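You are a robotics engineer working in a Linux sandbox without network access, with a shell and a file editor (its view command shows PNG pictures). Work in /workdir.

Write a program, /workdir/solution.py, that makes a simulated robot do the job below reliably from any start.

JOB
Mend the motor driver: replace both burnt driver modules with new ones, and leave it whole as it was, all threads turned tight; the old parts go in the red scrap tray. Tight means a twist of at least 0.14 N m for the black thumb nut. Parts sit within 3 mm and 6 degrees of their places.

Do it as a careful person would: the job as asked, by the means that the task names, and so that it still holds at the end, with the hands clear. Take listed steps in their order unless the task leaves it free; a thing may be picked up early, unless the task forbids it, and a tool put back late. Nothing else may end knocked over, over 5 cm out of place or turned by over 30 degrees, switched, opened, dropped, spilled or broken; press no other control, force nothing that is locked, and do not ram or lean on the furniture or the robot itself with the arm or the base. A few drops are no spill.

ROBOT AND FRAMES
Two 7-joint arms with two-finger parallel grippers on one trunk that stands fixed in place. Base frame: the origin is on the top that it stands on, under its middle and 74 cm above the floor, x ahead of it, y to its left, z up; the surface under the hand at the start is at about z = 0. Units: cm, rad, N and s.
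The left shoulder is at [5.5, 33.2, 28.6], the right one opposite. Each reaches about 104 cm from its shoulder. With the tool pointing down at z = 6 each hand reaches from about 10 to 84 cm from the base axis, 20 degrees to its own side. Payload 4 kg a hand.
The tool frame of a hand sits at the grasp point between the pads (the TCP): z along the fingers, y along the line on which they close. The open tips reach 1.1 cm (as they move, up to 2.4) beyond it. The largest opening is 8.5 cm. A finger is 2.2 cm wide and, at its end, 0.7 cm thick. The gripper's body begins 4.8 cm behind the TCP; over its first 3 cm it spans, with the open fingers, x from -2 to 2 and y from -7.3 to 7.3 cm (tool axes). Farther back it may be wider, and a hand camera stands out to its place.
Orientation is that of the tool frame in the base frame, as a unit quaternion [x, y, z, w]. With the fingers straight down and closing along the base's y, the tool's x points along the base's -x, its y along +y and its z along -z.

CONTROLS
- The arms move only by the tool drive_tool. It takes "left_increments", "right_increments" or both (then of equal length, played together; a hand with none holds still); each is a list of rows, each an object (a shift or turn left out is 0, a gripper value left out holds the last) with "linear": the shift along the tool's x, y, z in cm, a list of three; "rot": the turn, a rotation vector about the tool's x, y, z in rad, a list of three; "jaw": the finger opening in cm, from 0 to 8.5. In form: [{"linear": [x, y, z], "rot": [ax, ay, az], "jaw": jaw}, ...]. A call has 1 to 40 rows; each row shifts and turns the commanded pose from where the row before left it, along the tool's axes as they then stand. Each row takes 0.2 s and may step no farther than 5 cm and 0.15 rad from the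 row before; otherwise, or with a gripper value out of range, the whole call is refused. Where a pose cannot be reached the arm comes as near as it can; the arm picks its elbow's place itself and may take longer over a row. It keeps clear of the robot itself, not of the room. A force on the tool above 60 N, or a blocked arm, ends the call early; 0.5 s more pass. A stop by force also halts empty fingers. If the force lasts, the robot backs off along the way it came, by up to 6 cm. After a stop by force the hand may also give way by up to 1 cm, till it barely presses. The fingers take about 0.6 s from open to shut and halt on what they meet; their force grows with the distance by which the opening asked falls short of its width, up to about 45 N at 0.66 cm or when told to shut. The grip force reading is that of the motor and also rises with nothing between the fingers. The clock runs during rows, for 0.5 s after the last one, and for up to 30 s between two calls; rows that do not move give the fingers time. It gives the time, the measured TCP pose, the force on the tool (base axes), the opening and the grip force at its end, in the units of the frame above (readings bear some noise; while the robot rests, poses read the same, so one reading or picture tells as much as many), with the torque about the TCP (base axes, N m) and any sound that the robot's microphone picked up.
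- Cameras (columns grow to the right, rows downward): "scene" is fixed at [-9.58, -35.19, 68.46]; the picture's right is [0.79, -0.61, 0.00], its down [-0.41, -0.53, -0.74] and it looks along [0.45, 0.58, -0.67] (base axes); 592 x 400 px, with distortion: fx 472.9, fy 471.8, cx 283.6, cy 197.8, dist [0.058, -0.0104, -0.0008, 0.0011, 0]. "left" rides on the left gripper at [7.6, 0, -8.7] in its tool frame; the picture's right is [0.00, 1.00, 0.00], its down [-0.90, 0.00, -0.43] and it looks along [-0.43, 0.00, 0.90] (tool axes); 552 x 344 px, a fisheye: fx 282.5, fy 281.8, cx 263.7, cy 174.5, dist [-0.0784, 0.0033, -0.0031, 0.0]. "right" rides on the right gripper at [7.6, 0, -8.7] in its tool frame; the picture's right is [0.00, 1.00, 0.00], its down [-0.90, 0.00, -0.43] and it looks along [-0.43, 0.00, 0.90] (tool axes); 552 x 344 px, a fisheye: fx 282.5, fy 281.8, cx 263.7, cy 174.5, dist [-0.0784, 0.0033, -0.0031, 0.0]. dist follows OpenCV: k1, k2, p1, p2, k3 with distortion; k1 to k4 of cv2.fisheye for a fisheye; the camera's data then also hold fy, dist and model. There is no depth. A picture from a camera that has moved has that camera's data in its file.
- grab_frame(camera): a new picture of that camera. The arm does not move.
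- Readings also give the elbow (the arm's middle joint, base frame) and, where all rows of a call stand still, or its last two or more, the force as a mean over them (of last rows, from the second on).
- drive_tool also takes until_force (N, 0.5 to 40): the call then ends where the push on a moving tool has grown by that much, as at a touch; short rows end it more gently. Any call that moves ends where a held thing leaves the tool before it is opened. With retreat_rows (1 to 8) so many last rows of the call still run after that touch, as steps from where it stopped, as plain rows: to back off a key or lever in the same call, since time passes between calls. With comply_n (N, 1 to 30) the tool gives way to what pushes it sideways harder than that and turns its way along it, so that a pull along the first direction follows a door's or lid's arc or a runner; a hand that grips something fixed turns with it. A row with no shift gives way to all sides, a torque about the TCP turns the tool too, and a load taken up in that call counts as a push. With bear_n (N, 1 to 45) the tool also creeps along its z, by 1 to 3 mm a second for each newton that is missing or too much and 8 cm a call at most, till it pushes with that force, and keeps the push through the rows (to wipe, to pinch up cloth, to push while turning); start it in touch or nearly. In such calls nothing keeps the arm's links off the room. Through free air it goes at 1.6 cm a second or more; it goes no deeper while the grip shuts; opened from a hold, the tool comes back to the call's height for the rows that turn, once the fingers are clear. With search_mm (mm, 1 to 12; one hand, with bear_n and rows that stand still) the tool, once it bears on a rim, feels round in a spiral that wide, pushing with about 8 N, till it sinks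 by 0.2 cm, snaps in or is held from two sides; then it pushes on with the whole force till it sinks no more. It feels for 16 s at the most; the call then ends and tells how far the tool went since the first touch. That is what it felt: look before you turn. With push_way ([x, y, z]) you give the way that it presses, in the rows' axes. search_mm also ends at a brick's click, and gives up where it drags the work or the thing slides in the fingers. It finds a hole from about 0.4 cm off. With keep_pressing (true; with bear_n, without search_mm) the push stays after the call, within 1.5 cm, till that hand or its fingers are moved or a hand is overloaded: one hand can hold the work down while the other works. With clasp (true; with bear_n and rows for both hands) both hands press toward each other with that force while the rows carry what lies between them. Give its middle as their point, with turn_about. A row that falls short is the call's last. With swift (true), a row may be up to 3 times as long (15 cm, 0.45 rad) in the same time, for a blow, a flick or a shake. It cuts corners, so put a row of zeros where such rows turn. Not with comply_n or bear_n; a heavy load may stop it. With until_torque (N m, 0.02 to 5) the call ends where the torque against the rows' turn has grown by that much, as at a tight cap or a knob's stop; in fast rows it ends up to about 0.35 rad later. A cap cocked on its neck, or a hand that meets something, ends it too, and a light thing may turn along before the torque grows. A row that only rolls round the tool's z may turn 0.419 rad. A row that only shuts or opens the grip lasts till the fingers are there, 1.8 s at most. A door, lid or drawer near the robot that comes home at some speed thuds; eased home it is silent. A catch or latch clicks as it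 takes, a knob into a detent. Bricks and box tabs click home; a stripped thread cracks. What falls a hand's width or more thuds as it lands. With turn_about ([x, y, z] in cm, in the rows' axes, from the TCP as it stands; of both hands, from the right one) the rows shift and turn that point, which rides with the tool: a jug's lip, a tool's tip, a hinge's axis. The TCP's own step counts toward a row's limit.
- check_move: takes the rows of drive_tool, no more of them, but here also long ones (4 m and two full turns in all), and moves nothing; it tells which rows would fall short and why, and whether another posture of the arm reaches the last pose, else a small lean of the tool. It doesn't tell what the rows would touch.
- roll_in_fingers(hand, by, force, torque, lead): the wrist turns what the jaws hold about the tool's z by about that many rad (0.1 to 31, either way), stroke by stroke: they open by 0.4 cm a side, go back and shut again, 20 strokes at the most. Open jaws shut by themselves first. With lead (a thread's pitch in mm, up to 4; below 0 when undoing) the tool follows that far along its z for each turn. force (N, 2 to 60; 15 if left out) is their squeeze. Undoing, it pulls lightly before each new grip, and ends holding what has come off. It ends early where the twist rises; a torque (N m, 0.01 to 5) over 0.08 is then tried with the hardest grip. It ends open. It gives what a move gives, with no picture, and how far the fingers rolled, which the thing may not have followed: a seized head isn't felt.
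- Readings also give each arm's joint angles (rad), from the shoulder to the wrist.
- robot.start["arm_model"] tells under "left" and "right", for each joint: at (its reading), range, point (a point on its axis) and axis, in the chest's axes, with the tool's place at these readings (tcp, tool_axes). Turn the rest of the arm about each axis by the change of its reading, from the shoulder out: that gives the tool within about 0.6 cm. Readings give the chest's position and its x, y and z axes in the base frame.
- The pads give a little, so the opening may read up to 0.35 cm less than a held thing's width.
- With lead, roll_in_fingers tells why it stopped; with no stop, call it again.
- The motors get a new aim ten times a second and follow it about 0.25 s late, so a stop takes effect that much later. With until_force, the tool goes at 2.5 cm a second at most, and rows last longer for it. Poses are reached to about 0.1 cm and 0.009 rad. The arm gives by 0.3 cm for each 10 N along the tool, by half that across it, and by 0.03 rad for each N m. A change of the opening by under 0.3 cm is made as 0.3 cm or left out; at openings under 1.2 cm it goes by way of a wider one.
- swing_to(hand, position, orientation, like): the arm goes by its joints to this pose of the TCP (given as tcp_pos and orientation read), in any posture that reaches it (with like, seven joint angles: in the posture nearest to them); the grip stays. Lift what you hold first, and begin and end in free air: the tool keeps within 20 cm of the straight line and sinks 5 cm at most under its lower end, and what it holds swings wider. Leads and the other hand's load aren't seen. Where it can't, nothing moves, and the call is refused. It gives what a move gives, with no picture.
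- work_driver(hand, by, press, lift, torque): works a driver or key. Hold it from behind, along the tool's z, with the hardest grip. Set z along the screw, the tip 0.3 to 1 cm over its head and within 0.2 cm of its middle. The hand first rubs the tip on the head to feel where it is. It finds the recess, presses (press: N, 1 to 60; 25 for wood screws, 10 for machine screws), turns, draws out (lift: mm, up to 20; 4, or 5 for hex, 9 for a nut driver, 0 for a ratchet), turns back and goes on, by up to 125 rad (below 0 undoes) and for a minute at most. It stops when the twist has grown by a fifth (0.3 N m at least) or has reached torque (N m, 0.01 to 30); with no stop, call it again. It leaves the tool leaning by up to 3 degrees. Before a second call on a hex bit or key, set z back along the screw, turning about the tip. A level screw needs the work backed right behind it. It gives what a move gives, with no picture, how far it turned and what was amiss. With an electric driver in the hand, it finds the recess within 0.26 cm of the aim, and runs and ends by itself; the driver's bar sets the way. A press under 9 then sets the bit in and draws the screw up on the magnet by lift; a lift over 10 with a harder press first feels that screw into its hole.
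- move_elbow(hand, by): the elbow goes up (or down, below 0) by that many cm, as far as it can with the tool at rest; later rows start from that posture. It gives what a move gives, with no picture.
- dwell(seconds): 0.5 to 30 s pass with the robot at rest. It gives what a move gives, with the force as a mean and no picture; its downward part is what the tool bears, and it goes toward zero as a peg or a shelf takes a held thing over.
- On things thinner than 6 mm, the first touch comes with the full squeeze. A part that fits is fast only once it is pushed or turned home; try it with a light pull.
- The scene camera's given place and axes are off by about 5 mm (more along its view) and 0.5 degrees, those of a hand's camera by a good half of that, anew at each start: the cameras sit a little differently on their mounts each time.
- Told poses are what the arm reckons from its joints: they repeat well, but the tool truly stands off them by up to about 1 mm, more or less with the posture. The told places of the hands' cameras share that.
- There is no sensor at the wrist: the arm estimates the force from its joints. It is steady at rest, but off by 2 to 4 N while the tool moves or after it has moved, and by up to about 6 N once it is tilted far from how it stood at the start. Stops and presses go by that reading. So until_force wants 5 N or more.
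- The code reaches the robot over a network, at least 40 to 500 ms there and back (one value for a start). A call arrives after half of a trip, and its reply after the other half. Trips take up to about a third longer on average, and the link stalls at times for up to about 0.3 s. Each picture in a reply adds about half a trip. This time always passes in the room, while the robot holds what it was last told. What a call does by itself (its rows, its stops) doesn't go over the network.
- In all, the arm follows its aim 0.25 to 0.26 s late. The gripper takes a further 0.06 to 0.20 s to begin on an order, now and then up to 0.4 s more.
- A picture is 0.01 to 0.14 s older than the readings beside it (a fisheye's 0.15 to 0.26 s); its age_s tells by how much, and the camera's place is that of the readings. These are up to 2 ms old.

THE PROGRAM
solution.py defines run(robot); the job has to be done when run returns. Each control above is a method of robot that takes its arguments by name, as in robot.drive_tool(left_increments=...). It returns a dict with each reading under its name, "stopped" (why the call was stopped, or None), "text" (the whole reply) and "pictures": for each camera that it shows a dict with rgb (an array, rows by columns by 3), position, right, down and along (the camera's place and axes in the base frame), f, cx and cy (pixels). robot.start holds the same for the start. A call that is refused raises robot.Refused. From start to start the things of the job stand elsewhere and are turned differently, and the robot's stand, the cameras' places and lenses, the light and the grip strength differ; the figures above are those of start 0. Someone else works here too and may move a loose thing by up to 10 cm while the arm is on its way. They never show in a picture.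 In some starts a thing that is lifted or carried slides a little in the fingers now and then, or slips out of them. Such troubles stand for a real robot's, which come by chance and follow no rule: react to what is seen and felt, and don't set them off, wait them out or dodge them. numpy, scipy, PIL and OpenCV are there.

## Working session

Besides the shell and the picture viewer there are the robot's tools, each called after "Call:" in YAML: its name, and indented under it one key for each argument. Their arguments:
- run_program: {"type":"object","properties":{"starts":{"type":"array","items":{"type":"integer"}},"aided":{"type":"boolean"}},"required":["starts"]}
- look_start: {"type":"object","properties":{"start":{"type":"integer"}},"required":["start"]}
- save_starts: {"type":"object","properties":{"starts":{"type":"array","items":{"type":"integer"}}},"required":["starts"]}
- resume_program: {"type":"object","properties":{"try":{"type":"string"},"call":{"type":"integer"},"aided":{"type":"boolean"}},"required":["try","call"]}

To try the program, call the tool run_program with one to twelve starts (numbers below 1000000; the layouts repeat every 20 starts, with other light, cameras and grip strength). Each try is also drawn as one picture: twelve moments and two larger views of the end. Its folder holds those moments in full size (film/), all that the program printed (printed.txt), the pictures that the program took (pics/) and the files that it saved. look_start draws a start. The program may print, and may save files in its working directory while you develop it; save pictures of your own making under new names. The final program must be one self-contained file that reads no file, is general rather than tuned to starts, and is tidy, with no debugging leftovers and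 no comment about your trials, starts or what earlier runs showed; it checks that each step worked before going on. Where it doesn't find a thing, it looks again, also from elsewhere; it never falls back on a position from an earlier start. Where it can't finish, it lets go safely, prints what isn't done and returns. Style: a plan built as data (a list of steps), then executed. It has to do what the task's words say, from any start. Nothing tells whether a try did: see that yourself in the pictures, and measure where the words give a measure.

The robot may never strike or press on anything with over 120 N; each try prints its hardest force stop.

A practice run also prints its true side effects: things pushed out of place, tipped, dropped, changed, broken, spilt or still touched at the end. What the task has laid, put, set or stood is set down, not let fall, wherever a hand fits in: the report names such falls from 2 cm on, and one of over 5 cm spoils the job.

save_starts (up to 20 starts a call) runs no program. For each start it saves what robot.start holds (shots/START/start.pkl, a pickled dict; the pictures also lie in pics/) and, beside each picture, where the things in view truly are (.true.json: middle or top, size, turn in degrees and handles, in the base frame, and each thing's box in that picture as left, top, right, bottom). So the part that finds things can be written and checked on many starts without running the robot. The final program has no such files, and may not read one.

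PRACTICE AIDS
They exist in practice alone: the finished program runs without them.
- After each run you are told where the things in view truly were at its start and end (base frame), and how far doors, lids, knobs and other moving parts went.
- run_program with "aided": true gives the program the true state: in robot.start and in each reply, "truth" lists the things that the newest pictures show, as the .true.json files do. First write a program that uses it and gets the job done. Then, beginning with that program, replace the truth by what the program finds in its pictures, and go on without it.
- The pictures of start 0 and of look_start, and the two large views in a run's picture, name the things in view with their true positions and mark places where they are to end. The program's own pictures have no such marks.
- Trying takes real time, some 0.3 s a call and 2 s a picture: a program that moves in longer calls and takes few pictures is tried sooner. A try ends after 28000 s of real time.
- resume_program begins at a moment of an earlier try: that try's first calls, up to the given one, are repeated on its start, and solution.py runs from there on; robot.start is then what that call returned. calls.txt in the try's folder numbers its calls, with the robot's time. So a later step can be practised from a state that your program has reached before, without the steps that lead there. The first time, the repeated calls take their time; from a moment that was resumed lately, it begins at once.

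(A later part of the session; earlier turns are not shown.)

```bash
cd /workdir && cat src/g_job.py
```

```text
# ---------------------------------------------------------------- the job

# Places are in the frame of the chassis: its middle at table height, y along its studs.
CRUISE = 11.6                      # TCP height at which the fingertips clear everything
BOARD_TOP, MAT_TOP = 1.0, 1.2
SOCKETS = (4.5, 1.5, -1.5, -4.5)
SEATED = 3.08                      # height of a seated module's origin
PLATES = {'fan guard': (0.9, 7.5, 1.9), 'fan block': (1.2, 6.6, 3.1), 'heat sink': (1.8, 5.4, 4.9)}  # thickness, top on the studs, top in the pile
PILE = (9.3, 2.0)
NUT_SPOTS = {-1: (7.0, 15.0), 1: (3.0, 15.0)}
TURNING_SPOT = (-9.3, -7.0)
SEARCH_SPOTS = [(-8, -19), (-8, -4), (-10, -32), (4, -16), (-14, -14), (2, 12), (2, 0)]
TRIES = 4


def seat(y):
    return Pose([0, y, SEATED], about(Z, -90))


def finger_room(module, upright_tool, leans):
    """Where in the tool a module is held best, if the fingers are to clear the bench at both leans."""
    turned = upright_tool.T @ module.axes
    body = corners(MODULE) @ (about(Y, leans[0]).T @ turned).T
    edge = np.linspace(-1, 1, 21)[:, None] * ([0, 1.4, 0] if abs(turned[1, 0]) > 0.7 else [1.05, 0, 0])
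    edge = edge @ (about(Y, leans[0]).T @ turned).T
    ups = [about(Y, lean).T @ -Z for lean in leans]
    tips = np.array([[-FINGER_HALF, 0, TIP], [FINGER_HALF, 0, TIP]])

    def worth(place):
        clear = min((tips @ up).min() - ((body + place) @ up).min() for up in ups)
        cover = ramp(FINGER_HALF - np.abs(edge[:, 0] + place[0]), 0, 0.3) * ramp(TIP - edge[:, 2] - place[2], 0, 0.5)
        return cover.mean() - 3 * max(0, 0.15 - clear) - 0.02 * abs(place[0])

    return max((np.array([x, 0, z]) for x in np.arange(-1, 1.01, 0.05) for z in np.arange(1.2, 2.6, 0.05)), key=worth)


class Job:
    def __init__(self, robot):
        self.robot = robot
        self.left, self.right = Arm(robot, 'left'), Arm(robot, 'right')
        self.site = None       # pose of the chassis
        self.aside = {}        # where each part that was set aside lay when last seen
        self.burnt = []        # sockets of the burnt modules
        self.sound = []        # sockets that hold a sound module
        self.tray = None

    def over(self, x, y, z=CRUISE, yaw=180):
        return self.site @ Pose([x, y, z], down(yaw))

    # ------------------------------------------------------------ handling

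    def take(self, arm, grip, opening, width):
        """Come down the last bit to a grip and shut the fingers; tells whether they hold that width."""
        arm.jaw(opening)
        arm.glide(grip @ Pose([0, 0, -2.2]))
        if arm.glide(grip, 0.45, until_force=12) and (grip.place - arm.tool.place) @ grip.axes[:, 2] > 0.35:
            return False
        arm.jaw(max(0, width - 1))
        return abs(arm.width - width) < 0.35

    def set_down(self, arm, pose, opening):
        """Lower what is held till it stands, at about this pose of the tool, and let go."""
        arm.glide(pose.nudged(np.r_[0, 0, 0.9, 0, 0, 0]))
        arm.shift(-Z * 1.0, 0.2, until_force=7)
        arm.jaw(opening)

    # ------------------------------------------------------------ getting ready

    def find_driver(self):
        unlike, pose = min((spot_guard(View(picture), GUARD_TOP) for picture in self.robot.start['pictures'].values()),
                           key=lambda patch: patch[0])
        for y in (15, 0, -15):
            if unlike < 4.5:
                break
            self.left.travel(Pose([28, y, 22], about(Y, -20) @ down(180)))
            unlike, pose = spot_guard(self.left.look(), GUARD_TOP)
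        if unlike >= 4.5:
            raise Trouble('the driver was not found')
        self.site = Pose(flat(pose.place), pose.axes)

    def park_right(self):
        self.right.rise(CRUISE)
        self.right.travel(Pose([30, -50, 19], down(0)), 5, wrist=0)

    def clear_the_way(self):
        x, y, _ = self.site.place
        here = self.right.tool.place
        self.right.travel(Pose([min(here[0], x), here[1], 21], down(0)), -5, wrist=0)
        self.park_right()
        here = self.left.tool.place
        self.left.travel(Pose([min(here[0], x), min(here[1], y + 12), 21], down(180)))

    def calibrate(self):
        """Look at the guard from four sides, to place it and to learn how the camera sits on the hand."""
        for height in (16, 18, 15):
            views, poses = [], []
            for x, y, z, yaw in ((0, 0, height, 270), (0, 0, height, 180), (0, 0, height, 90), (-1, -16, height + 4, 180)):
                self.left.travel(self.over(x, y, z, yaw))
                view = self.left.look()
                unlike, guess = spot_guard(view, GUARD_TOP)
                if unlike < 4.5:
                    self.site = Pose(flat(guess.place), guess.axes)
                    views.append(view)
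                    poses.append(fit_guard(view, guess, SLIDE_AND_RISE)[0])
            if len(views) == 4:
                mount, guard, share = fit_mount(views, poses)
                print('mount', mount, guard.place, guard.yaw, share)  #dev
                if share > 0.65:
                    self.left.mount, self.site = mount, Pose(flat(guard.place), guard.axes)
                    return
        raise Trouble('the guard could not be measured')

    def follow_guard(self, view):
        """The chassis has some play in its nest: place it anew by the guard that lies on it."""
        guard, share = fit_guard(view, self.site @ Pose(Z * GUARD_TOP), SLIDE, doubt=0)
        print('guard', guard.place, guard.yaw, share)  #dev
        if share > 0.6:
            self.site = Pose(flat(guard.place), guard.axes)
        return share > 0.6

    # ------------------------------------------------------------ opening

    def take_off_nut(self, end):
        arm = self.left
        for _ in range(TRIES):
            arm.travel(self.over(0, end * STUD_Y, 13, 90), -10)
            self.follow_guard(arm.look())
            if self.take(arm, self.over(0, end * STUD_Y, 10.15, 90), 3.0, 1.95):
                break
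            arm.jaw(3.0)
            arm.rise(13)
        else:
            raise Trouble('the nut could not be gripped')
        for _ in range(8):
            arm.drive(2 * ([{'jaw': 1.0}] + roll_rows(-2) + [{'jaw': 2.7}] + roll_rows(2) + [{'linear': [0, 0, -0.025]}]))
        if not any('come off' in arm.roll(by=-15, force=30, lead=-1.0) for _ in range(3)):
            raise Trouble('the nut does not come off')
        arm.jaw(1.0)
        held_at = arm.tool.place[2] - 8.75
        arm.shift(Z * 1.5)
        arm.look()  #dev
        arm.travel(self.over(*NUT_SPOTS[end], arm.aim.place[2]))
        self.set_down(arm, self.over(*NUT_SPOTS[end], MAT_TOP + 0.7 + held_at), 3.0)
        arm.rise(CRUISE)
        self.aside[end] = self.site @ Pose([*NUT_SPOTS[end], MAT_TOP + 0.7])
        self.find_nut(end)

    def find_nut(self, end):
        pose = self.aside[end]
        pose, wrong = fit_solid([Window(self.left.look(), pose.place, 1.9, nut_looks)], NUT, pose, SLIDE[:2])
        print('nut', pose.place, wrong)  #dev
        self.aside[end] = pose
        return pose

    def take_off_plate(self, name):
        arm = self.left
        thickness, top, piled = PLATES[name]
        above = 2.4 - thickness
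        arm.jaw(8.5)  #dev
        arm.travel(self.over(7.6, 0, 13, 0 + 180) @ Pose([0, 0, 0]) if 0 else self.over(-6, 0, 13))  #dev
        arm.look()  #dev
        arm.travel(self.over(0, 0, CRUISE, 90))
        view = arm.look()
        if name == 'fan guard':
            self.follow_guard(view)
        if not self.take(arm, self.over(0, 0, top + above, 90), 5.6, 4.4):
            raise Trouble(f'the {name} could not be gripped')
        arm.rise(8.9 + thickness + above, 1.0)
        arm.look()  #dev
        arm.glide(self.over(*PILE, arm.aim.place[2], 90))
        self.set_down(arm, self.over(*PILE, piled + above, 90), 5.6)
        arm.rise(CRUISE)
        arm.look()  #dev
        self.aside[name] = self.site @ Pose([*PILE, piled])
        arm.travel(self.over(PILE[0] - 7, PILE[1], CRUISE))  #dev
        arm.look()  #dev

    # ------------------------------------------------------------ modules

    def follow_modules(self, view):
        """Place the open chassis anew by the sound modules in it."""
        seats = [seat(y) for y in self.sound]
        windows = [Window(view, self.site(each.place), 1.7, module_looks) for each in seats]
        site, wrong = fit_solid(windows, MODULE, self.site, SLIDE, seats)
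        print('site', site.place, site.yaw, wrong)  #dev
        if wrong < 0.35:
            self.site = site
        return wrong < 0.35

    def measure_chassis(self):
        for x, yaw in ((-2, 180), (-4, 180), (0, 150), (0, 210)):
            self.left.travel(self.over(x, 0, CRUISE + 0.5, yaw))
            view = self.left.look()
            if self.follow_modules(view):
                return view
        raise Trouble('the modules in the chassis could not be measured')

    def find_burnt(self):
        self.left.jaw(5.6)
        for x in (-2, -4, 0):
            self.left.travel(self.over(x, 0, CRUISE + 0.5))
            view = self.left.look()
            pads = np.array([[(0.2 + dx, y + dy, SEATED + 0.55) for dx in (-0.4, 0.4) for dy in (-0.4, 0.4)] for y in SOCKETS])
            blue = view.sample(view.rgb, view.project(self.site(pads)))[..., 2].mean(axis=1)
            print('pads', blue)  #dev
            self.burnt = [y for y, level in zip(SOCKETS, blue) if level < 0.5 * blue.max()]
            self.sound = [y for y in SOCKETS if y not in self.burnt]
            if len(self.burnt) == 2:
                return
        raise Trouble('the two burnt modules could not be told from the others')

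    def find_tray(self):
        for x, y in ((1, -17), (1, -26), (-6, -17), (4, -8)):
            self.left.travel(self.over(x, y, 17))
            view = self.left.look()
            for pose, length, width, _ in view.patches(module_looks(view.rgb)[..., 0] > 0.5, 2.9, gap=0.2):
                if 10 < length < 14.5 and 8 < width < 12:
                    print('tray', pose.place, pose.yaw, length, width)  #dev
                    return Pose(flat(pose.place), pose.axes)
        raise Trouble('the scrap tray was not found')

    def pull_burnt(self, index):
        """One hand holds the chassis down by the next module inward while the other pulls."""
        y = self.burnt[index]
        side = int(np.sign(y))
        puller, holder = (self.left, self.right) if side > 0 else (self.right, self.left)
        self.tray = self.find_tray()
        self.measure_chassis()
        yaw = {self.left: 270, self.right: 90}
        hold = about(Y, 8) @ about(X, 37 * side) @ down(yaw[holder])
        hold = self.site @ Pose([0.2, y - 3.3 * side, SEATED + 0.58], hold) @ Pose([-FINGER_HALF, 0, -2.35])
        grip = self.site @ Pose([0, y, 2.6], about(X, -12 * side) @ down(yaw[puller])) @ Pose([0, 0, -TIP])
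        self.left.travel(self.over(0, 12, 14, 270))
        self.right.travel(self.over(0, -22, 16, 90), -5)
        holder.jaw(0)
        holder.travel(hold.nudged(np.r_[0, 0, 7, 0, 0, 0]), -5)
        holder.shift(-Z * 6.6)
        holder.drive([{}] * 3, bear_n=30, push_way=(-hold.axes[2]).tolist(), keep_pressing=True)
        puller.jaw(3.8)
        puller.travel(grip.nudged(np.r_[0, 2 * side, 7, 0, 0, 0]), -10)
        if not self.take(puller, grip, 3.8, 2.8):
            raise Trouble('the burnt module could not be gripped')
        puller.shift(Z * 2.0, 0.15)
        puller.look()  #dev
        if abs(puller.width - 2.8) > 0.35:
            raise Trouble('the burnt module did not come out')
        puller.shift(np.array([0, side, 6.0]))
        puller.shift(np.array([0, 6.0 * side, 0]))
        holder.shift(Z * 8)
        holder.aim = holder.tool
        if holder is self.right:
            self.park_right()
        else:
            holder.travel(self.over(0, 12, 14, 270))
        place = self.tray([0, 2.0 - 4.0 * index, 0])
        tool = min((Pose(place + Z * CRUISE, self.tray.axes @ down(a)) for a in (90, 270)), key=puller.strain)
        puller.travel(Pose(tool.place, about(tool.axes[:, 1], 0) @ tool.axes))
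        puller.look()  #dev
        self.set_down(puller, Pose(place + Z * 4.3, tool.axes), 3.6)
        puller.rise(CRUISE)
        puller.look()  #dev
        if puller is self.right:
            self.park_right()

    def red_spots(self, view):
        """Places of small red things that lie loose on the bench."""
        patches = view.patches(module_looks(view.rgb)[..., 0] > 0.5, 1.6, gap=0.2)
        spots = [pose.place for pose, length, _, area in patches if length < 4.8 and area > 1.0]
        local = [self.site.inverse()(spot) for spot in spots]
        return [spot for spot, (x, y, _) in zip(spots, local) if -26 < x < 13 and -42 < y < 28 and (abs(x) > 5 or abs(y) > 9)]

    def measure_module(self, near):
        """Look at a loose module from two sides; gives its pose, or None if none lies there."""
        views = []
        for yaw in (180, 115):
            self.left.travel(Pose(flat(near) + Z * CRUISE, down(yaw)))
            views.append(self.left.look())
            spots = [spot for spot in self.red_spots(views[-1]) if np.linalg.norm(flat(spot - near)) < 4]
            if not spots:
                return None
            near = min(spots, key=lambda spot: np.linalg.norm(spot - near))
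        pose, wrong = fit_resting([Window(view, near, 2.4, module_looks) for view in views], MODULE, near, MODULE_RESTS)
        floor = lowest(MODULE, pose)
        print('module', pose.place, pose.yaw, angle(pose.axes[:, 2], Z), floor, wrong)  #dev
        if wrong > 0.4:
            return None
        return pose.nudged(np.r_[0, 0, (BOARD_TOP if floor > 0.5 else 0) - floor, 0, 0, 0])

    def find_module(self, near=None):
        self.left.jaw(8.5)
        pose = None if near is None else self.measure_module(near)
        for x, y in SEARCH_SPOTS:
            if pose is not None:
                break
            self.left.travel(self.over(x, y, 18))
            for spot in sorted(self.red_spots(self.left.look()), key=lambda spot: -spot[1]):
                pose = pose or self.measure_module(spot)
        if pose is None:
            raise Trouble('no new module was found')
        return pose

    def take_module(self, module, tool, place, width):
        """Pick a loose module up so that it sits at `place` in the tool, looking once more on the way."""
        arm = self.left
        grip = Pose(module.place - tool @ place, tool)
        arm.travel(Pose(grip([0, 0, -4.5]) * [1, 1, 0] + Z * CRUISE, tool))
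        arm.jaw(width + 0.9)
        arm.glide(grip @ Pose([0, 0, -4.5]))
        module, wrong = fit_solid([Window(arm.look(), module.place, 2.0, module_looks)], MODULE, module, SLIDE)
        print('again', module.place, module.yaw, wrong)  #dev
        grip = Pose(module.place - tool @ place, tool)
        if wrong < 0.45 and self.take(arm, grip, width + 0.9, width):
            return grip.inverse() @ module
        arm.jaw(width + 0.9)
        arm.rise(CRUISE)
        return None

    def turn_module(self, module):
        """Turn a module that does not stand upright toward upright, by leaning the hand; gives its new place."""
        arm = self.left
        hinge = int(np.argmin(np.abs(module.axes[2, :2]) + [0, 0.1]))
        width = (2.1, 2.8)[hinge]
        spot = self.site([*TURNING_SPOT, BOARD_TOP])
        yaw = heading(module.axes[:, hinge]) + 90
        tool = min((down(yaw), down(yaw + 180)), key=lambda axes: arm.strain(Pose(flat(module.place) + Z * CRUISE, axes)))
        up = module.axes[:, 2]
        tilt = np.degrees(np.arctan2(up @ tool[:, 0], up[2]))
        ready = np.linalg.norm(flat(module.place - spot)) < 2 and abs(module.axes[:, hinge] @ self.site.axes[:, 0]) > 0.95
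        if abs(tilt) < 50:
            leans, end_yaw = (0, tilt), 270 if tilt > 0 else 90
        elif ready and (up @ self.site.axes[:, 1] < 0.5):
            tool = down(heading(module.axes[:, hinge] * np.sign(module.axes[:, hinge] @ self.site.axes[:, 0])) + 90)
            leans, end_yaw = (max(-42, -0.4 * abs(tilt)), min(60, 0.6 * abs(tilt))), 270
        else:
            leans, end_yaw = (0, 0), 90 if tilt > 0 else 270
        place = finger_room(module, tool, leans)
        print('turn', tilt, leans, place)  #dev
        held = self.take_module(module, tool @ about(Y, leans[0]), place, width)
        if held is None:
            return module.place
        end = self.site.axes @ down(end_yaw) @ about(Y, leans[1])
        end = Pose(spot - end @ held.place - Z * lowest(MODULE, Pose([0, 0, 0], end @ held.axes)), end)
        arm.rise(9)
        arm.travel(Pose(flat(end.place) + Z * 9, end.axes))
        arm.look()  #dev
        self.set_down(arm, end, width + 1.2)
        arm.look()  #dev
        arm.glide(arm.aim @ Pose([0, 0, -3.5]))
        arm.rise(CRUISE)
        return spot

    def fetch_module(self):
        """Take a new module by its ends, upright; gives its pose in the tool."""
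        near = None
        for _ in range(2 * TRIES):
            module = self.find_module(near)
            near = module.place
            if angle(module.axes[:, 2], Z) > 10:
                near = self.turn_module(module)
                continue
            tool = min((down(module.yaw), down(module.yaw + 180)),
                       key=lambda axes: self.left.strain(Pose(flat(module.place) + Z * 5, axes)))
            held = self.take_module(module, tool, np.array([0, 0, 1.75]), 2.8)
            if held is not None:
                return held
        raise Trouble('a new module could not be picked up')

    def fit_new(self, index):
        arm, y = self.left, self.burnt[index]
        self.measure_chassis()
        held = self.fetch_module()
        arm.rise(CRUISE + 0.3)
        home = self.site @ seat(y) @ held.inverse()
        arm.travel(Pose(flat(home.place) + Z * (CRUISE + 0.3), home.axes), -10)
        arm.glide(home.nudged(np.r_[0, 0, 2.5, 0, 0, 0]))
        view = arm.look()
        seen, wrong = fit_solid([Window(view, arm.tool(held.place), 1.7, module_looks)], MODULE, arm.tool @ held, between_fingers(arm.tool))
        now = arm.tool.inverse() @ seen
        print('in hand', held.place, now.place, angle(now.axes[:, 2], -Z), wrong)  #dev
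        arm.glide(home.nudged(np.r_[0, 0, 1.0, 0, 0, 0]))
        arm.drive([{}] * 2, bear_n=15, search_mm=3)
        print('depth', arm.tool.place - home.place)  #dev
        arm.jaw(3.8)
        arm.shift(Z * 3)
        arm.aim = arm.tool
        arm.jaw(0)
        arm.glide(Pose(self.site([0.15, y, 7.0]), home.axes))
        arm.drive([{}] * 5, bear_n=40)
        print('pressed', arm.tool.place)  #dev
        arm.shift(Z * 7)
        arm.aim = arm.tool
        arm.jaw(5.6)
        self.sound.append(y)
        self.measure_chassis()

    # ------------------------------------------------------------ closing

    def put_on_plate(self, name):
        arm = self.left
        thickness, top, piled = PLATES[name]
        above = 2.4 - thickness
        plate = self.aside[name]
        arm.travel(self.over(PILE[0] - 7, PILE[1], CRUISE))  #dev
        arm.look()  #dev
        arm.travel(plate @ Pose([0, 0, CRUISE - piled], down(90)))
        arm.look()  #dev
        if not self.take(arm, plate @ Pose(Z * above, down(90)), 5.6, 4.4):
            raise Trouble(f'the {name} could not be gripped')
        arm.rise(8.9 + thickness + above)
        arm.glide(self.over(0, 0, arm.aim.place[2], 90))
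        arm.look()  #dev
        arm.glide(self.over(0, 0, top + above - 0.1, 90), 0.3, until_force=8)
        print('plate down', arm.tool.place[2] - top - above)  #dev
        arm.look()  #dev
        if arm.tool.place[2] > top + above + 0.3:
            raise Trouble(f'the {name} does not go onto the studs')
        arm.jaw(5.6)
        arm.rise(CRUISE)
        arm.look()  #dev

    def twist_felt(self):
        """Turn a little further in small steps; the readings scatter, so their mean is taken."""
        twists = []
        for _ in range(10):
            self.left.drive([{'rot': [0, 0, 0.035]}, {}])
            twists.append(self.left.reading('ft_torque')[2])
        print('twists', np.array(twists), np.mean(twists), self.left.width)  #dev
        return np.mean(twists)

    def put_on_nut(self, end):
        arm = self.left
        arm.travel(Pose(flat(self.aside[end].place) + Z * CRUISE, down(180)))
        nut = self.find_nut(end)
        if not self.take(arm, nut @ Pose(Z * 1.75, down(180)), 3.0, 1.95):
            raise Trouble('the nut could not be gripped')
        arm.look()  #dev
        arm.rise(12.5)
        arm.travel(self.over(0, end * STUD_Y, 12.5, 180), -45)
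        self.follow_guard(arm.look())
        arm.glide(self.over(0, end * STUD_Y, 11.3, 180))
        arm.shift(-Z * 1.1, 0.15, until_force=6)
        print('nut down', arm.tool.place)  #dev
        arm.look()  #dev
        arm.shift(Z * 0.1)
        arm.roll(by=5, force=30, lead=0.8, torque=0.2)
        arm.travel(Pose(arm.tool.place, down(270)), -45, wrist=-0.8)
        for _ in range(7):
            arm.drive(2 * ([{'jaw': 1.0}] + roll_rows(2) + [{'jaw': 2.7}] + roll_rows(-2) + [{'linear': [0, 0, 0.025]}]))
        self.twist_felt()  #dev
        arm.jaw(1.0)  #dev
        self.twist_felt()  #dev
        for _ in range(TRIES):
            if 'twist' in arm.roll(by=12, force=30, lead=0.8, torque=0.22):
                arm.travel(Pose(self.site([0, end * STUD_Y, 10.1]), down(270)), -30, wrist=-0.5)
                arm.jaw(0)
                if self.twist_felt() > 0.17:
                    break
        else:
            raise Trouble('the nut did not get tight')
        arm.jaw(3.0)
        arm.rise(13)
        arm.look()  #dev

    def withdraw(self):
        self.left.travel(self.over(-2, 6, 18))
        self.left.look()  #dev

    def let_go(self):
        pass


PLAN = [
    ('find the driver', Job.find_driver),
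    ('clear the way', Job.clear_the_way),
    ('measure the driver', Job.calibrate),
    ('take off the right nut', Job.take_off_nut, -1),
    ('take off the left nut', Job.take_off_nut, 1),
    *[(f'take off the {name}', Job.take_off_plate, name) for name in PLATES],
    ('find the burnt modules', Job.find_burnt),
    ('scrap the first burnt module', Job.pull_burnt, 0),
    ('fit the first new module', Job.fit_new, 0),
    ('scrap the second burnt module', Job.pull_burnt, 1),
    ('fit the second new module', Job.fit_new, 1),
    *[(f'put on the {name}', Job.put_on_plate, name) for name in reversed(PLATES)],
    ('screw on the left nut', Job.put_on_nut, 1),
    ('screw on the right nut', Job.put_on_nut, -1),
    ('withdraw', Job.withdraw),
]


def run(robot):
    job = Job(robot)
    for number, (name, action, *arguments) in enumerate(PLAN):
        try:
            action(job, *arguments)
        except (Trouble, robot.Refused) as trouble:
            print(f'Could not {name}: {trouble}')
            job.let_go()
            print('Not done: ' + '; '.join(step[0] for step in PLAN[number:]))
            return
    print('The driver is mended.')
```

```bash
cd /workdir && cat src/c_edges.py src/d_solids.py dev/tail.py build.py tmp/lib.py dev/mont.py
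```

```text
# ---------------------------------------------------------------- plates, by their edges

PLATE_HALF = np.array([2.2, 8.6])
GUARD_TOP = 7.5
STUD_Y = 7.8
SLOTS = np.arange(-9, 10) * 0.72
RIM = ([([s * PLATE_HALF[0], y, 0], s * X) for s in (-1, 1) for y in np.linspace(-8, 8, 33)]
       + [([x, s * PLATE_HALF[1], 0], s * Y) for s in (-1, 1) for x in np.linspace(-1.9, 1.9, 20)])
SLOT_RIMS = ([([x, y + s * 0.19, 0], -s * Y) for y in SLOTS for s in (-1, 1) for x in (-1.1, 0, 1.1)]
             + [([s * 1.75, y, 0], -s * X) for y in SLOTS for s in (-1, 1)])


# The ways in which a fit may move a thing: rows of (shift, turn) in base axes.
ANY_WAY = np.eye(6)
SLIDE, SLIDE_AND_RISE = ANY_WAY[[0, 1, 5]], ANY_WAY[[0, 1, 2, 5]]


def between_fingers(tool):
    x, y, z = tool.axes.T
    return np.array([[*x, 0, 0, 0], [*z, 0, 0, 0], [0, 0, 0, *y]])


class Edges:
    """For marks on a thing (point, outward normal): where the image falls most steeply near each."""

    def __init__(self, view, image, pose, marks, reach):
        points, normals = (np.array(a, float) for a in zip(*marks))
        offsets = np.arange(-reach, reach + 0.01, 0.02)
        pixels = view.project(pose(points[:, None] + normals[:, None] * offsets[:, None]))
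        fall = -np.gradient(cv2.GaussianBlur(view.sample(image, pixels), (0, 0), 2.5, sigmaY=0.01), axis=1)
        best, steepest = fall.argmax(axis=1), fall.max(axis=1)
        inside = ((pixels > 2) & (pixels < np.array(image.shape[::-1]) - 3)).all(axis=(1, 2))
        clear = inside & (best > 0) & (best < len(offsets) - 1) & (steepest > 0.2 * np.median(steepest))
        tangent = view.project(pose(points + 0.05 * np.cross(Z, normals))) - view.project(pose(points))
        across = tangent[:, ::-1] * [1, -1]
        across *= 2 * reach / (across * (pixels[:, -1] - pixels[:, 0])).sum(axis=1, keepdims=True)
        self.view, self.points, self.across = view, points[clear], across[clear]
        self.pixels = pixels[np.arange(len(best)), best][clear]
        self.in_sight = max(inside.sum(), len(marks) / 3)

    def gaps(self, pose):
        return ((self.view.project(pose(self.points)) - self.pixels) * self.across).sum(axis=1)

    def share(self, pose):
        return (np.abs(self.gaps(pose)) < 0.08).sum() / self.in_sight


def fit_edges(view, image, pose, marks, reaches, free):
    """Move a pose till its marks lie on edges of the image; also gives the share that do."""
    for reach in reaches:
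        edges = Edges(view, image, pose, marks, reach)
        step = least_squares(lambda v: np.r_[edges.gaps(pose.nudged(v @ free)), 0.03 * v],
                             np.zeros(len(free)), loss='cauchy', f_scale=reach / 5).x
        pose = pose.nudged(step @ free)
    return pose, edges.share(pose)


def skyline(view, pose):
    """The marks of a plate's rim under which no wall shows."""
    eye = pose.inverse()(view.camera.place)
    return [(point, normal) for point, normal in RIM if (eye - point) @ normal < 0.3]


def guard_image(view):
    return 2 * view.rgb[..., 0] - view.rgb[..., 2]


def fit_guard(view, guess, free, doubt=0.75):
    """The slots repeat, so the fit is begun at several places along the guard."""
    image, marks = guard_image(view), skyline(view, guess) + SLOT_RIMS
    starts = [guess @ Pose([0, y, 0]) for y in np.arange(-doubt, doubt + 0.1, 0.25)]
    return max((fit_edges(view, image, start, marks, (0.34, 0.34, 0.25, 0.16), free) for start in starts),
               key=lambda fit: fit[1])


def spot_guard(view, z):
    """The yellow patch most like the guard: how unlike it is, and its pose."""
    patches = view.patches(yellow(view), z, gap=0.9)
    return min([(abs(length - 17.5) + abs(width - 4.7), pose) for pose, length, width, _ in patches]
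               + [(np.inf, None)], key=lambda patch: patch[0])


def fit_mount(views, poses):
    """The camera's true seat on the hand: the one with which all views agree on the guard's pose."""
    start = Pose([*poses[0].place[:2], GUARD_TOP], about(Z, poses[0].yaw))
    numbers = np.zeros(9)

    def guard(numbers):
        for view in views:
            view.remount(numbers[:6])
        return start.nudged(numbers[6:] @ SLIDE)

    def gaps(numbers):
        pose = guard(numbers)
        return np.concatenate([seen.gaps(pose) for seen in edges])

    for softness in (0.3, 0.05, 0.03):
        edges = [Edges(view, guard_image(view), pose, skyline(view, pose) + SLOT_RIMS, 0.2)
                 for view, pose in zip(views, poses)]
        numbers = least_squares(gaps, numbers, loss='soft_l1', f_scale=softness, x_scale='jac').x
        poses = [guard(numbers)] * len(views)
    return numbers[:6], poses[0], min(seen.share(poses[0]) for seen in edges)


# ---------------------------------------------------------------- small parts, by drawing and comparing

BODY, PALE, DARK, VAGUE = (255, 0, 0), (0, 255, 0), (0, 0, 255), (110, 0, 0)


class Prism:
    """A convex upright solid: an outline between two heights, and how its top and the rest look."""

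    def __init__(self, outline, low, high, top, rest):
        n = len(outline)
        self.corners = np.array([[x, y, z] for z in (low, high) for x, y in outline])
        self.faces = [list(range(n, 2 * n)), list(range(n - 1, -1, -1))]
        self.faces += [[i, (i + 1) % n, (i + 1) % n + n, i + n] for i in range(n)]
        self.looks = [top] + [rest] * (n + 1)
        a, b, c = (self.corners[[face[k] for face in self.faces]] for k in range(3))
        self.anchors, self.normals, self.levels = a, np.cross(b - a, c - b), (low, high)


def box(half_x, half_y, low, high, top, rest, y=0.0):
    return Prism([(-half_x, y - half_y), (half_x, y - half_y), (half_x, y + half_y), (-half_x, y + half_y)],
                 low, high, top, rest)


# A module's origin is the middle of its board; its label points along -y.
MODULE = [box(0.95, 0.3, -1.08, -0.08, DARK, DARK), box(1.05, 1.4, -0.08, 0.08, BODY, BODY),
          box(0.63, 0.63, 0.08, 0.55, PALE, VAGUE, y=0.2)]
NUT = [Prism([(0.95 * np.cos(a), 0.95 * np.sin(a)) for a in np.arange(16) * np.pi / 8], -0.7, 0.7, BODY, BODY)]


def module_looks(rgb):
    r, g, b = cv2.split(rgb)
    red = ramp((r - np.maximum(g, b)) / (r + 40), 0.05, 0.3) * ramp(r, 50, 90) * (1 - ramp((g - b) / (r + 40), 0.15, 0.3))
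    grey = cv2.GaussianBlur(g, (0, 0), 1)
    pale = ramp(grey, 115, 150) * ramp((b - r) / (b + 1), 0.1, 0.22)
    return np.dstack([np.minimum(cv2.morphologyEx(red, cv2.MORPH_CLOSE, disc(5)), 1 - pale), pale,
                      1 - ramp(rgb.max(axis=2), 80, 120)])


def nut_looks(rgb):
    """A nut is darker than the ground that it lies on, and lacks its colour."""
    ground = np.median(rgb, axis=(0, 1))
    weights = 1 / 3 + 3 * unit(ground - ground.mean())
    body = 1 - ramp(rgb @ weights / (ground @ weights), 0.36, 0.62)
    return np.dstack([body, np.ones_like(body), np.ones_like(body)])


class Window:
    """The part of a view around some points, to compare with drawings of a solid."""
    FINE = 4

    def __init__(self, view, points, radius, looks):
        around = np.reshape(points, (-1, 1, 3)) + radius * np.vstack([view.camera.axes.T[:2], -view.camera.axes.T[:2]])
        pixels = view.project(around).reshape(-1, 2)
        size = np.array(view.rgb.shape[1::-1])
        self.view = view
        self.low = np.clip(pixels.min(axis=0), 0, size - 8).astype(int)
        high = np.clip(pixels.max(axis=0), self.low + 8, size).astype(int)
        self.seen = looks(view.rgb[self.low[1]:high[1], self.low[0]:high[0]])

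    def draw(self, solid, poses):
        height, width = self.seen.shape[:2]
        canvas = np.zeros((height * self.FINE, width * self.FINE, 3), np.uint8)
        for pose in poses:
            eye = pose.inverse()(self.view.camera.place)
            for prism in sorted(solid, key=lambda p: -abs(np.clip(eye[2], *p.levels) - eye[2])):
                pixels = (self.view.project(pose(prism.corners)) - self.low + 0.5) * self.FINE - 0.5
                facing = ((eye - prism.anchors) * prism.normals).sum(axis=1) > 0
                for k in np.flatnonzero(facing):
                    cv2.fillConvexPoly(canvas, np.int32(pixels[prism.faces[k]] * 16), prism.looks[k], shift=4)
        return cv2.GaussianBlur(cv2.resize(canvas, (width, height), interpolation=cv2.INTER_AREA) / 255, (0, 0), 0.8)

    def misses(self, solid, poses):
        """The first look must match both ways; the others only where the drawing has them."""
        drawn = self.draw(solid, poses)
        return np.r_[(drawn[..., 0] - self.seen[..., 0]).ravel(), 0.7 * (drawn[..., 1:] * (1 - self.seen[..., 1:])).ravel()]


def mismatch(windows, solid, poses):
    """How badly the drawings fit: 0 is exact, 1 is no better than drawing nothing."""
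    wrong = sum((window.misses(solid, poses) ** 2).sum() for window in windows)
    return wrong / (sum((window.seen[..., 0] ** 2).sum() for window in windows) + 1)


def fit_solid(windows, solid, pose, free, seats=(Pose([0, 0, 0]),), rounds=8):
    """Move a pose, with a solid at each of its seats, till the drawings match the windows."""
    def misses(numbers):
        moved = pose.nudged(numbers @ free)
        return np.concatenate([window.misses(solid, [moved @ seat for seat in seats]) for window in windows])

    lever = 1 + max(np.linalg.norm(seat.place[:2]) for seat in seats)
    probes = np.diag([0.05 if way[:3].any() else 0.05 / lever for way in free])
    for _ in range(rounds):
        slopes = np.array([misses(probe) - misses(-probe) for probe in probes]) / 2
        step = np.linalg.solve(slopes @ slopes.T + 0.01 * np.eye(len(free)), -slopes @ misses(0 * probes[0]))
        pose = pose.nudged(np.clip(step, -4, 4) @ probes @ free)
        if np.abs(step).max() < 0.1:
            break
    return pose, mismatch(windows, solid, [pose @ seat for seat in seats])


def corners(solid):
    return np.vstack([prism.corners for prism in solid])


def lowest(solid, pose):
    return pose(corners(solid))[:, 2].min()


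def fit_resting(windows, solid, place, rests):
    """Find which way a solid lies: try each of its ways of resting at each heading."""
    fits = []
    for rest in rests:
        starts = [Pose(place, about(Z, yaw) @ rest) for yaw in range(0, 360, 20)]
        starts.sort(key=lambda pose: mismatch(windows, solid, [pose]))
        fits += [fit_solid(windows, solid, pose, SLIDE_AND_RISE) for pose in starts[:4]]
    return min(fits, key=lambda fit: fit[1])


MODULE_RESTS = [about(X, a) for a in (0, 42, -42, 180)] + [about(Y, a) for a in (84, -84)]


# ---- development wrapper
import pickle, base64, traceback
np.set_printoptions(suppress=True, precision=3, linewidth=220)
_print = print
def print(*a):
    with open('log.txt', 'a') as f: _print(*a, file=f)

class Spy:
    def __init__(s, robot, n):
        s.r, s.start, s.Refused, s.n, s.step = robot, robot.start, robot.Refused, n, ''
    def __getattr__(s, name):
        def call(**kw):
            s.n += 1
            res = getattr(s.r, name)(**kw)
            h = kw.get('hand') or kw.get('camera') or ('left' if 'left_increments' in kw else 'right')
            if name == 'grab_frame':
                pic = dict(res['pictures'][h]); arm = getattr(s.job, h)
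                pic.update(tcp=arm.tool.place, R=arm.tool.axes, truth=res.get('truth'), width=arm.width, mount=arm.mount, step=s.step)
                if s.job.site is not None: pic['site'] = (s.job.site.place, s.job.site.axes)
                pickle.dump(pic, open(f'p{s.n:03d}.pkl', 'wb')); print(f'   {s.n} picture {h}')
                return res
            rows = kw.get(h + '_increments')
            what = f"{len(rows)} rows {rows[0] if len(rows) == 1 and 'jaw' in rows[0] else ''}" if rows else ''
            opt = {k: v for k, v in kw.items() if not k.endswith('increments') and k not in ('hand', 'position', 'orientation', 'like', 'push_way')}
            print(f"   {s.n} {h[0]} {name[:5]} {what} {opt or ''} -> {res[h + '_tcp_pos']} F {res[h + '_ft_force']} w {res[h + '_grip_width']} q7 {res[h + '_joint angles'][6]:.2f} el {np.round(res[h + '_elbow'])} t {res['t']} {res.get('heard') or ''} {res.get('fingers rolled') or ''} {(res['stopped'] or '')[:200]}")
            return res
        return call

def run(robot):
    first, calls = 0, 0
    if STATE:
        saved = pickle.loads(base64.b64decode(STATE)); first, calls = saved['next'], saved['calls']
        robot.start.setdefault('arm_model', saved['arm_model'])
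    spy = Spy(robot, calls); job = Job(spy); spy.job = job
    pack = lambda v: ('pose', v.place, v.axes) if isinstance(v, Pose) else {k: pack(x) for k, x in v.items()} if isinstance(v, dict) else v
    unpack = lambda v: Pose(*v[1:]) if isinstance(v, tuple) and len(v) == 3 and isinstance(v[0], str) else {k: unpack(x) for k, x in v.items()} if isinstance(v, dict) else v
    if STATE:
        vars(job).update(unpack(saved['job'])); job.left.mount = saved['mount']
    for number, (name, action, *arguments) in list(enumerate(PLAN))[first:LAST]:
        print(f'== {number} {name} (after call {spy.n})'); spy.step = name
        try:
            action(job, *arguments)
        except Exception as e:
            print('FAILED', traceback.format_exc()); _print('FAILED', number, name, repr(e))
            if isinstance(e, (Trouble, robot.Refused)): job.let_go()
            return
        pickle.dump(dict(next=number + 1, calls=spy.n, arm_model=robot.start['arm_model'], mount=job.left.mount,
                         job=pack({k: v for k, v in vars(job).items() if k not in ('robot', 'left', 'right')})), open(f'state{number + 1}.pkl', 'wb'))
    print('ALL DONE')
"""build.py final | build.py dev [last] [run step]"""
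import sys, glob, base64, pickle, re
src = ''.join(open(f).read() for f in sorted(glob.glob('/workdir/src/*.py')))
if sys.argv[1] == 'final':
    src = ''.join(l for l in src.splitlines(True) if not l.rstrip().endswith('#dev'))
else:
    last = sys.argv[2] if len(sys.argv) > 2 else 'None'
    state = None
    if len(sys.argv) > 3:
        raw = open(f'/workdir/runs/{sys.argv[3]}/state{sys.argv[4]}.pkl', 'rb').read(); state = base64.b64encode(raw)
        print('resume', sys.argv[3], 'call', pickle.loads(raw)['calls'])
    src += open('/workdir/dev/tail.py').read() + f'\nLAST = {last}\nSTATE = {state!r}\n'
compile(src, 'solution.py', 'exec')
open('/workdir/solution.py', 'w').write(src)
import pickle,json,sys,glob,os
exec(''.join(open(f).read() for f in sorted(glob.glob('/workdir/src/[a-g]_*.py'))))
np.set_printoptions(suppress=True,precision=3,linewidth=200)
def L(f): return pickle.load(open(f,'rb'))
def T(p,n): return [t for t in p['truth'] if n in t['name'] and 'centre' in t]
import sys, pickle, cv2, numpy as np
out, scale, cols = sys.argv[1], float(sys.argv[2]), int(sys.argv[3])
ims=[]
for f in sys.argv[4:]:
    crop=None
    if '@' in f:
        f,c=f.split('@'); crop=list(map(int,c.split(',')))
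    im = pickle.load(open(f,'rb'))['rgb'][:,:,::-1] if f.endswith('.pkl') else cv2.imread(f)
    if crop: im=im[crop[1]:crop[3],crop[0]:crop[2]]
    im=cv2.resize(np.ascontiguousarray(im),None,fx=scale,fy=scale,interpolation=cv2.INTER_CUBIC)
    cv2.putText(im,'/'.join(f.split('/')[-2:])[-34:],(4,14),cv2.FONT_HERSHEY_SIMPLEX,0.45,(0,255,255),1)
    ims.append(im)
H=max(i.shape[0] for i in ims); W=max(i.shape[1] for i in ims)
ims=[np.pad(i,((0,H-i.shape[0]),(0,W-i.shape[1]),(0,0))) for i in ims]
while len(ims)%cols: ims.append(np.zeros_like(ims[0]))
cv2.imwrite(out,np.vstack([np.hstack(ims[i:i+cols]) for i in range(0,len(ims),cols)]))
```

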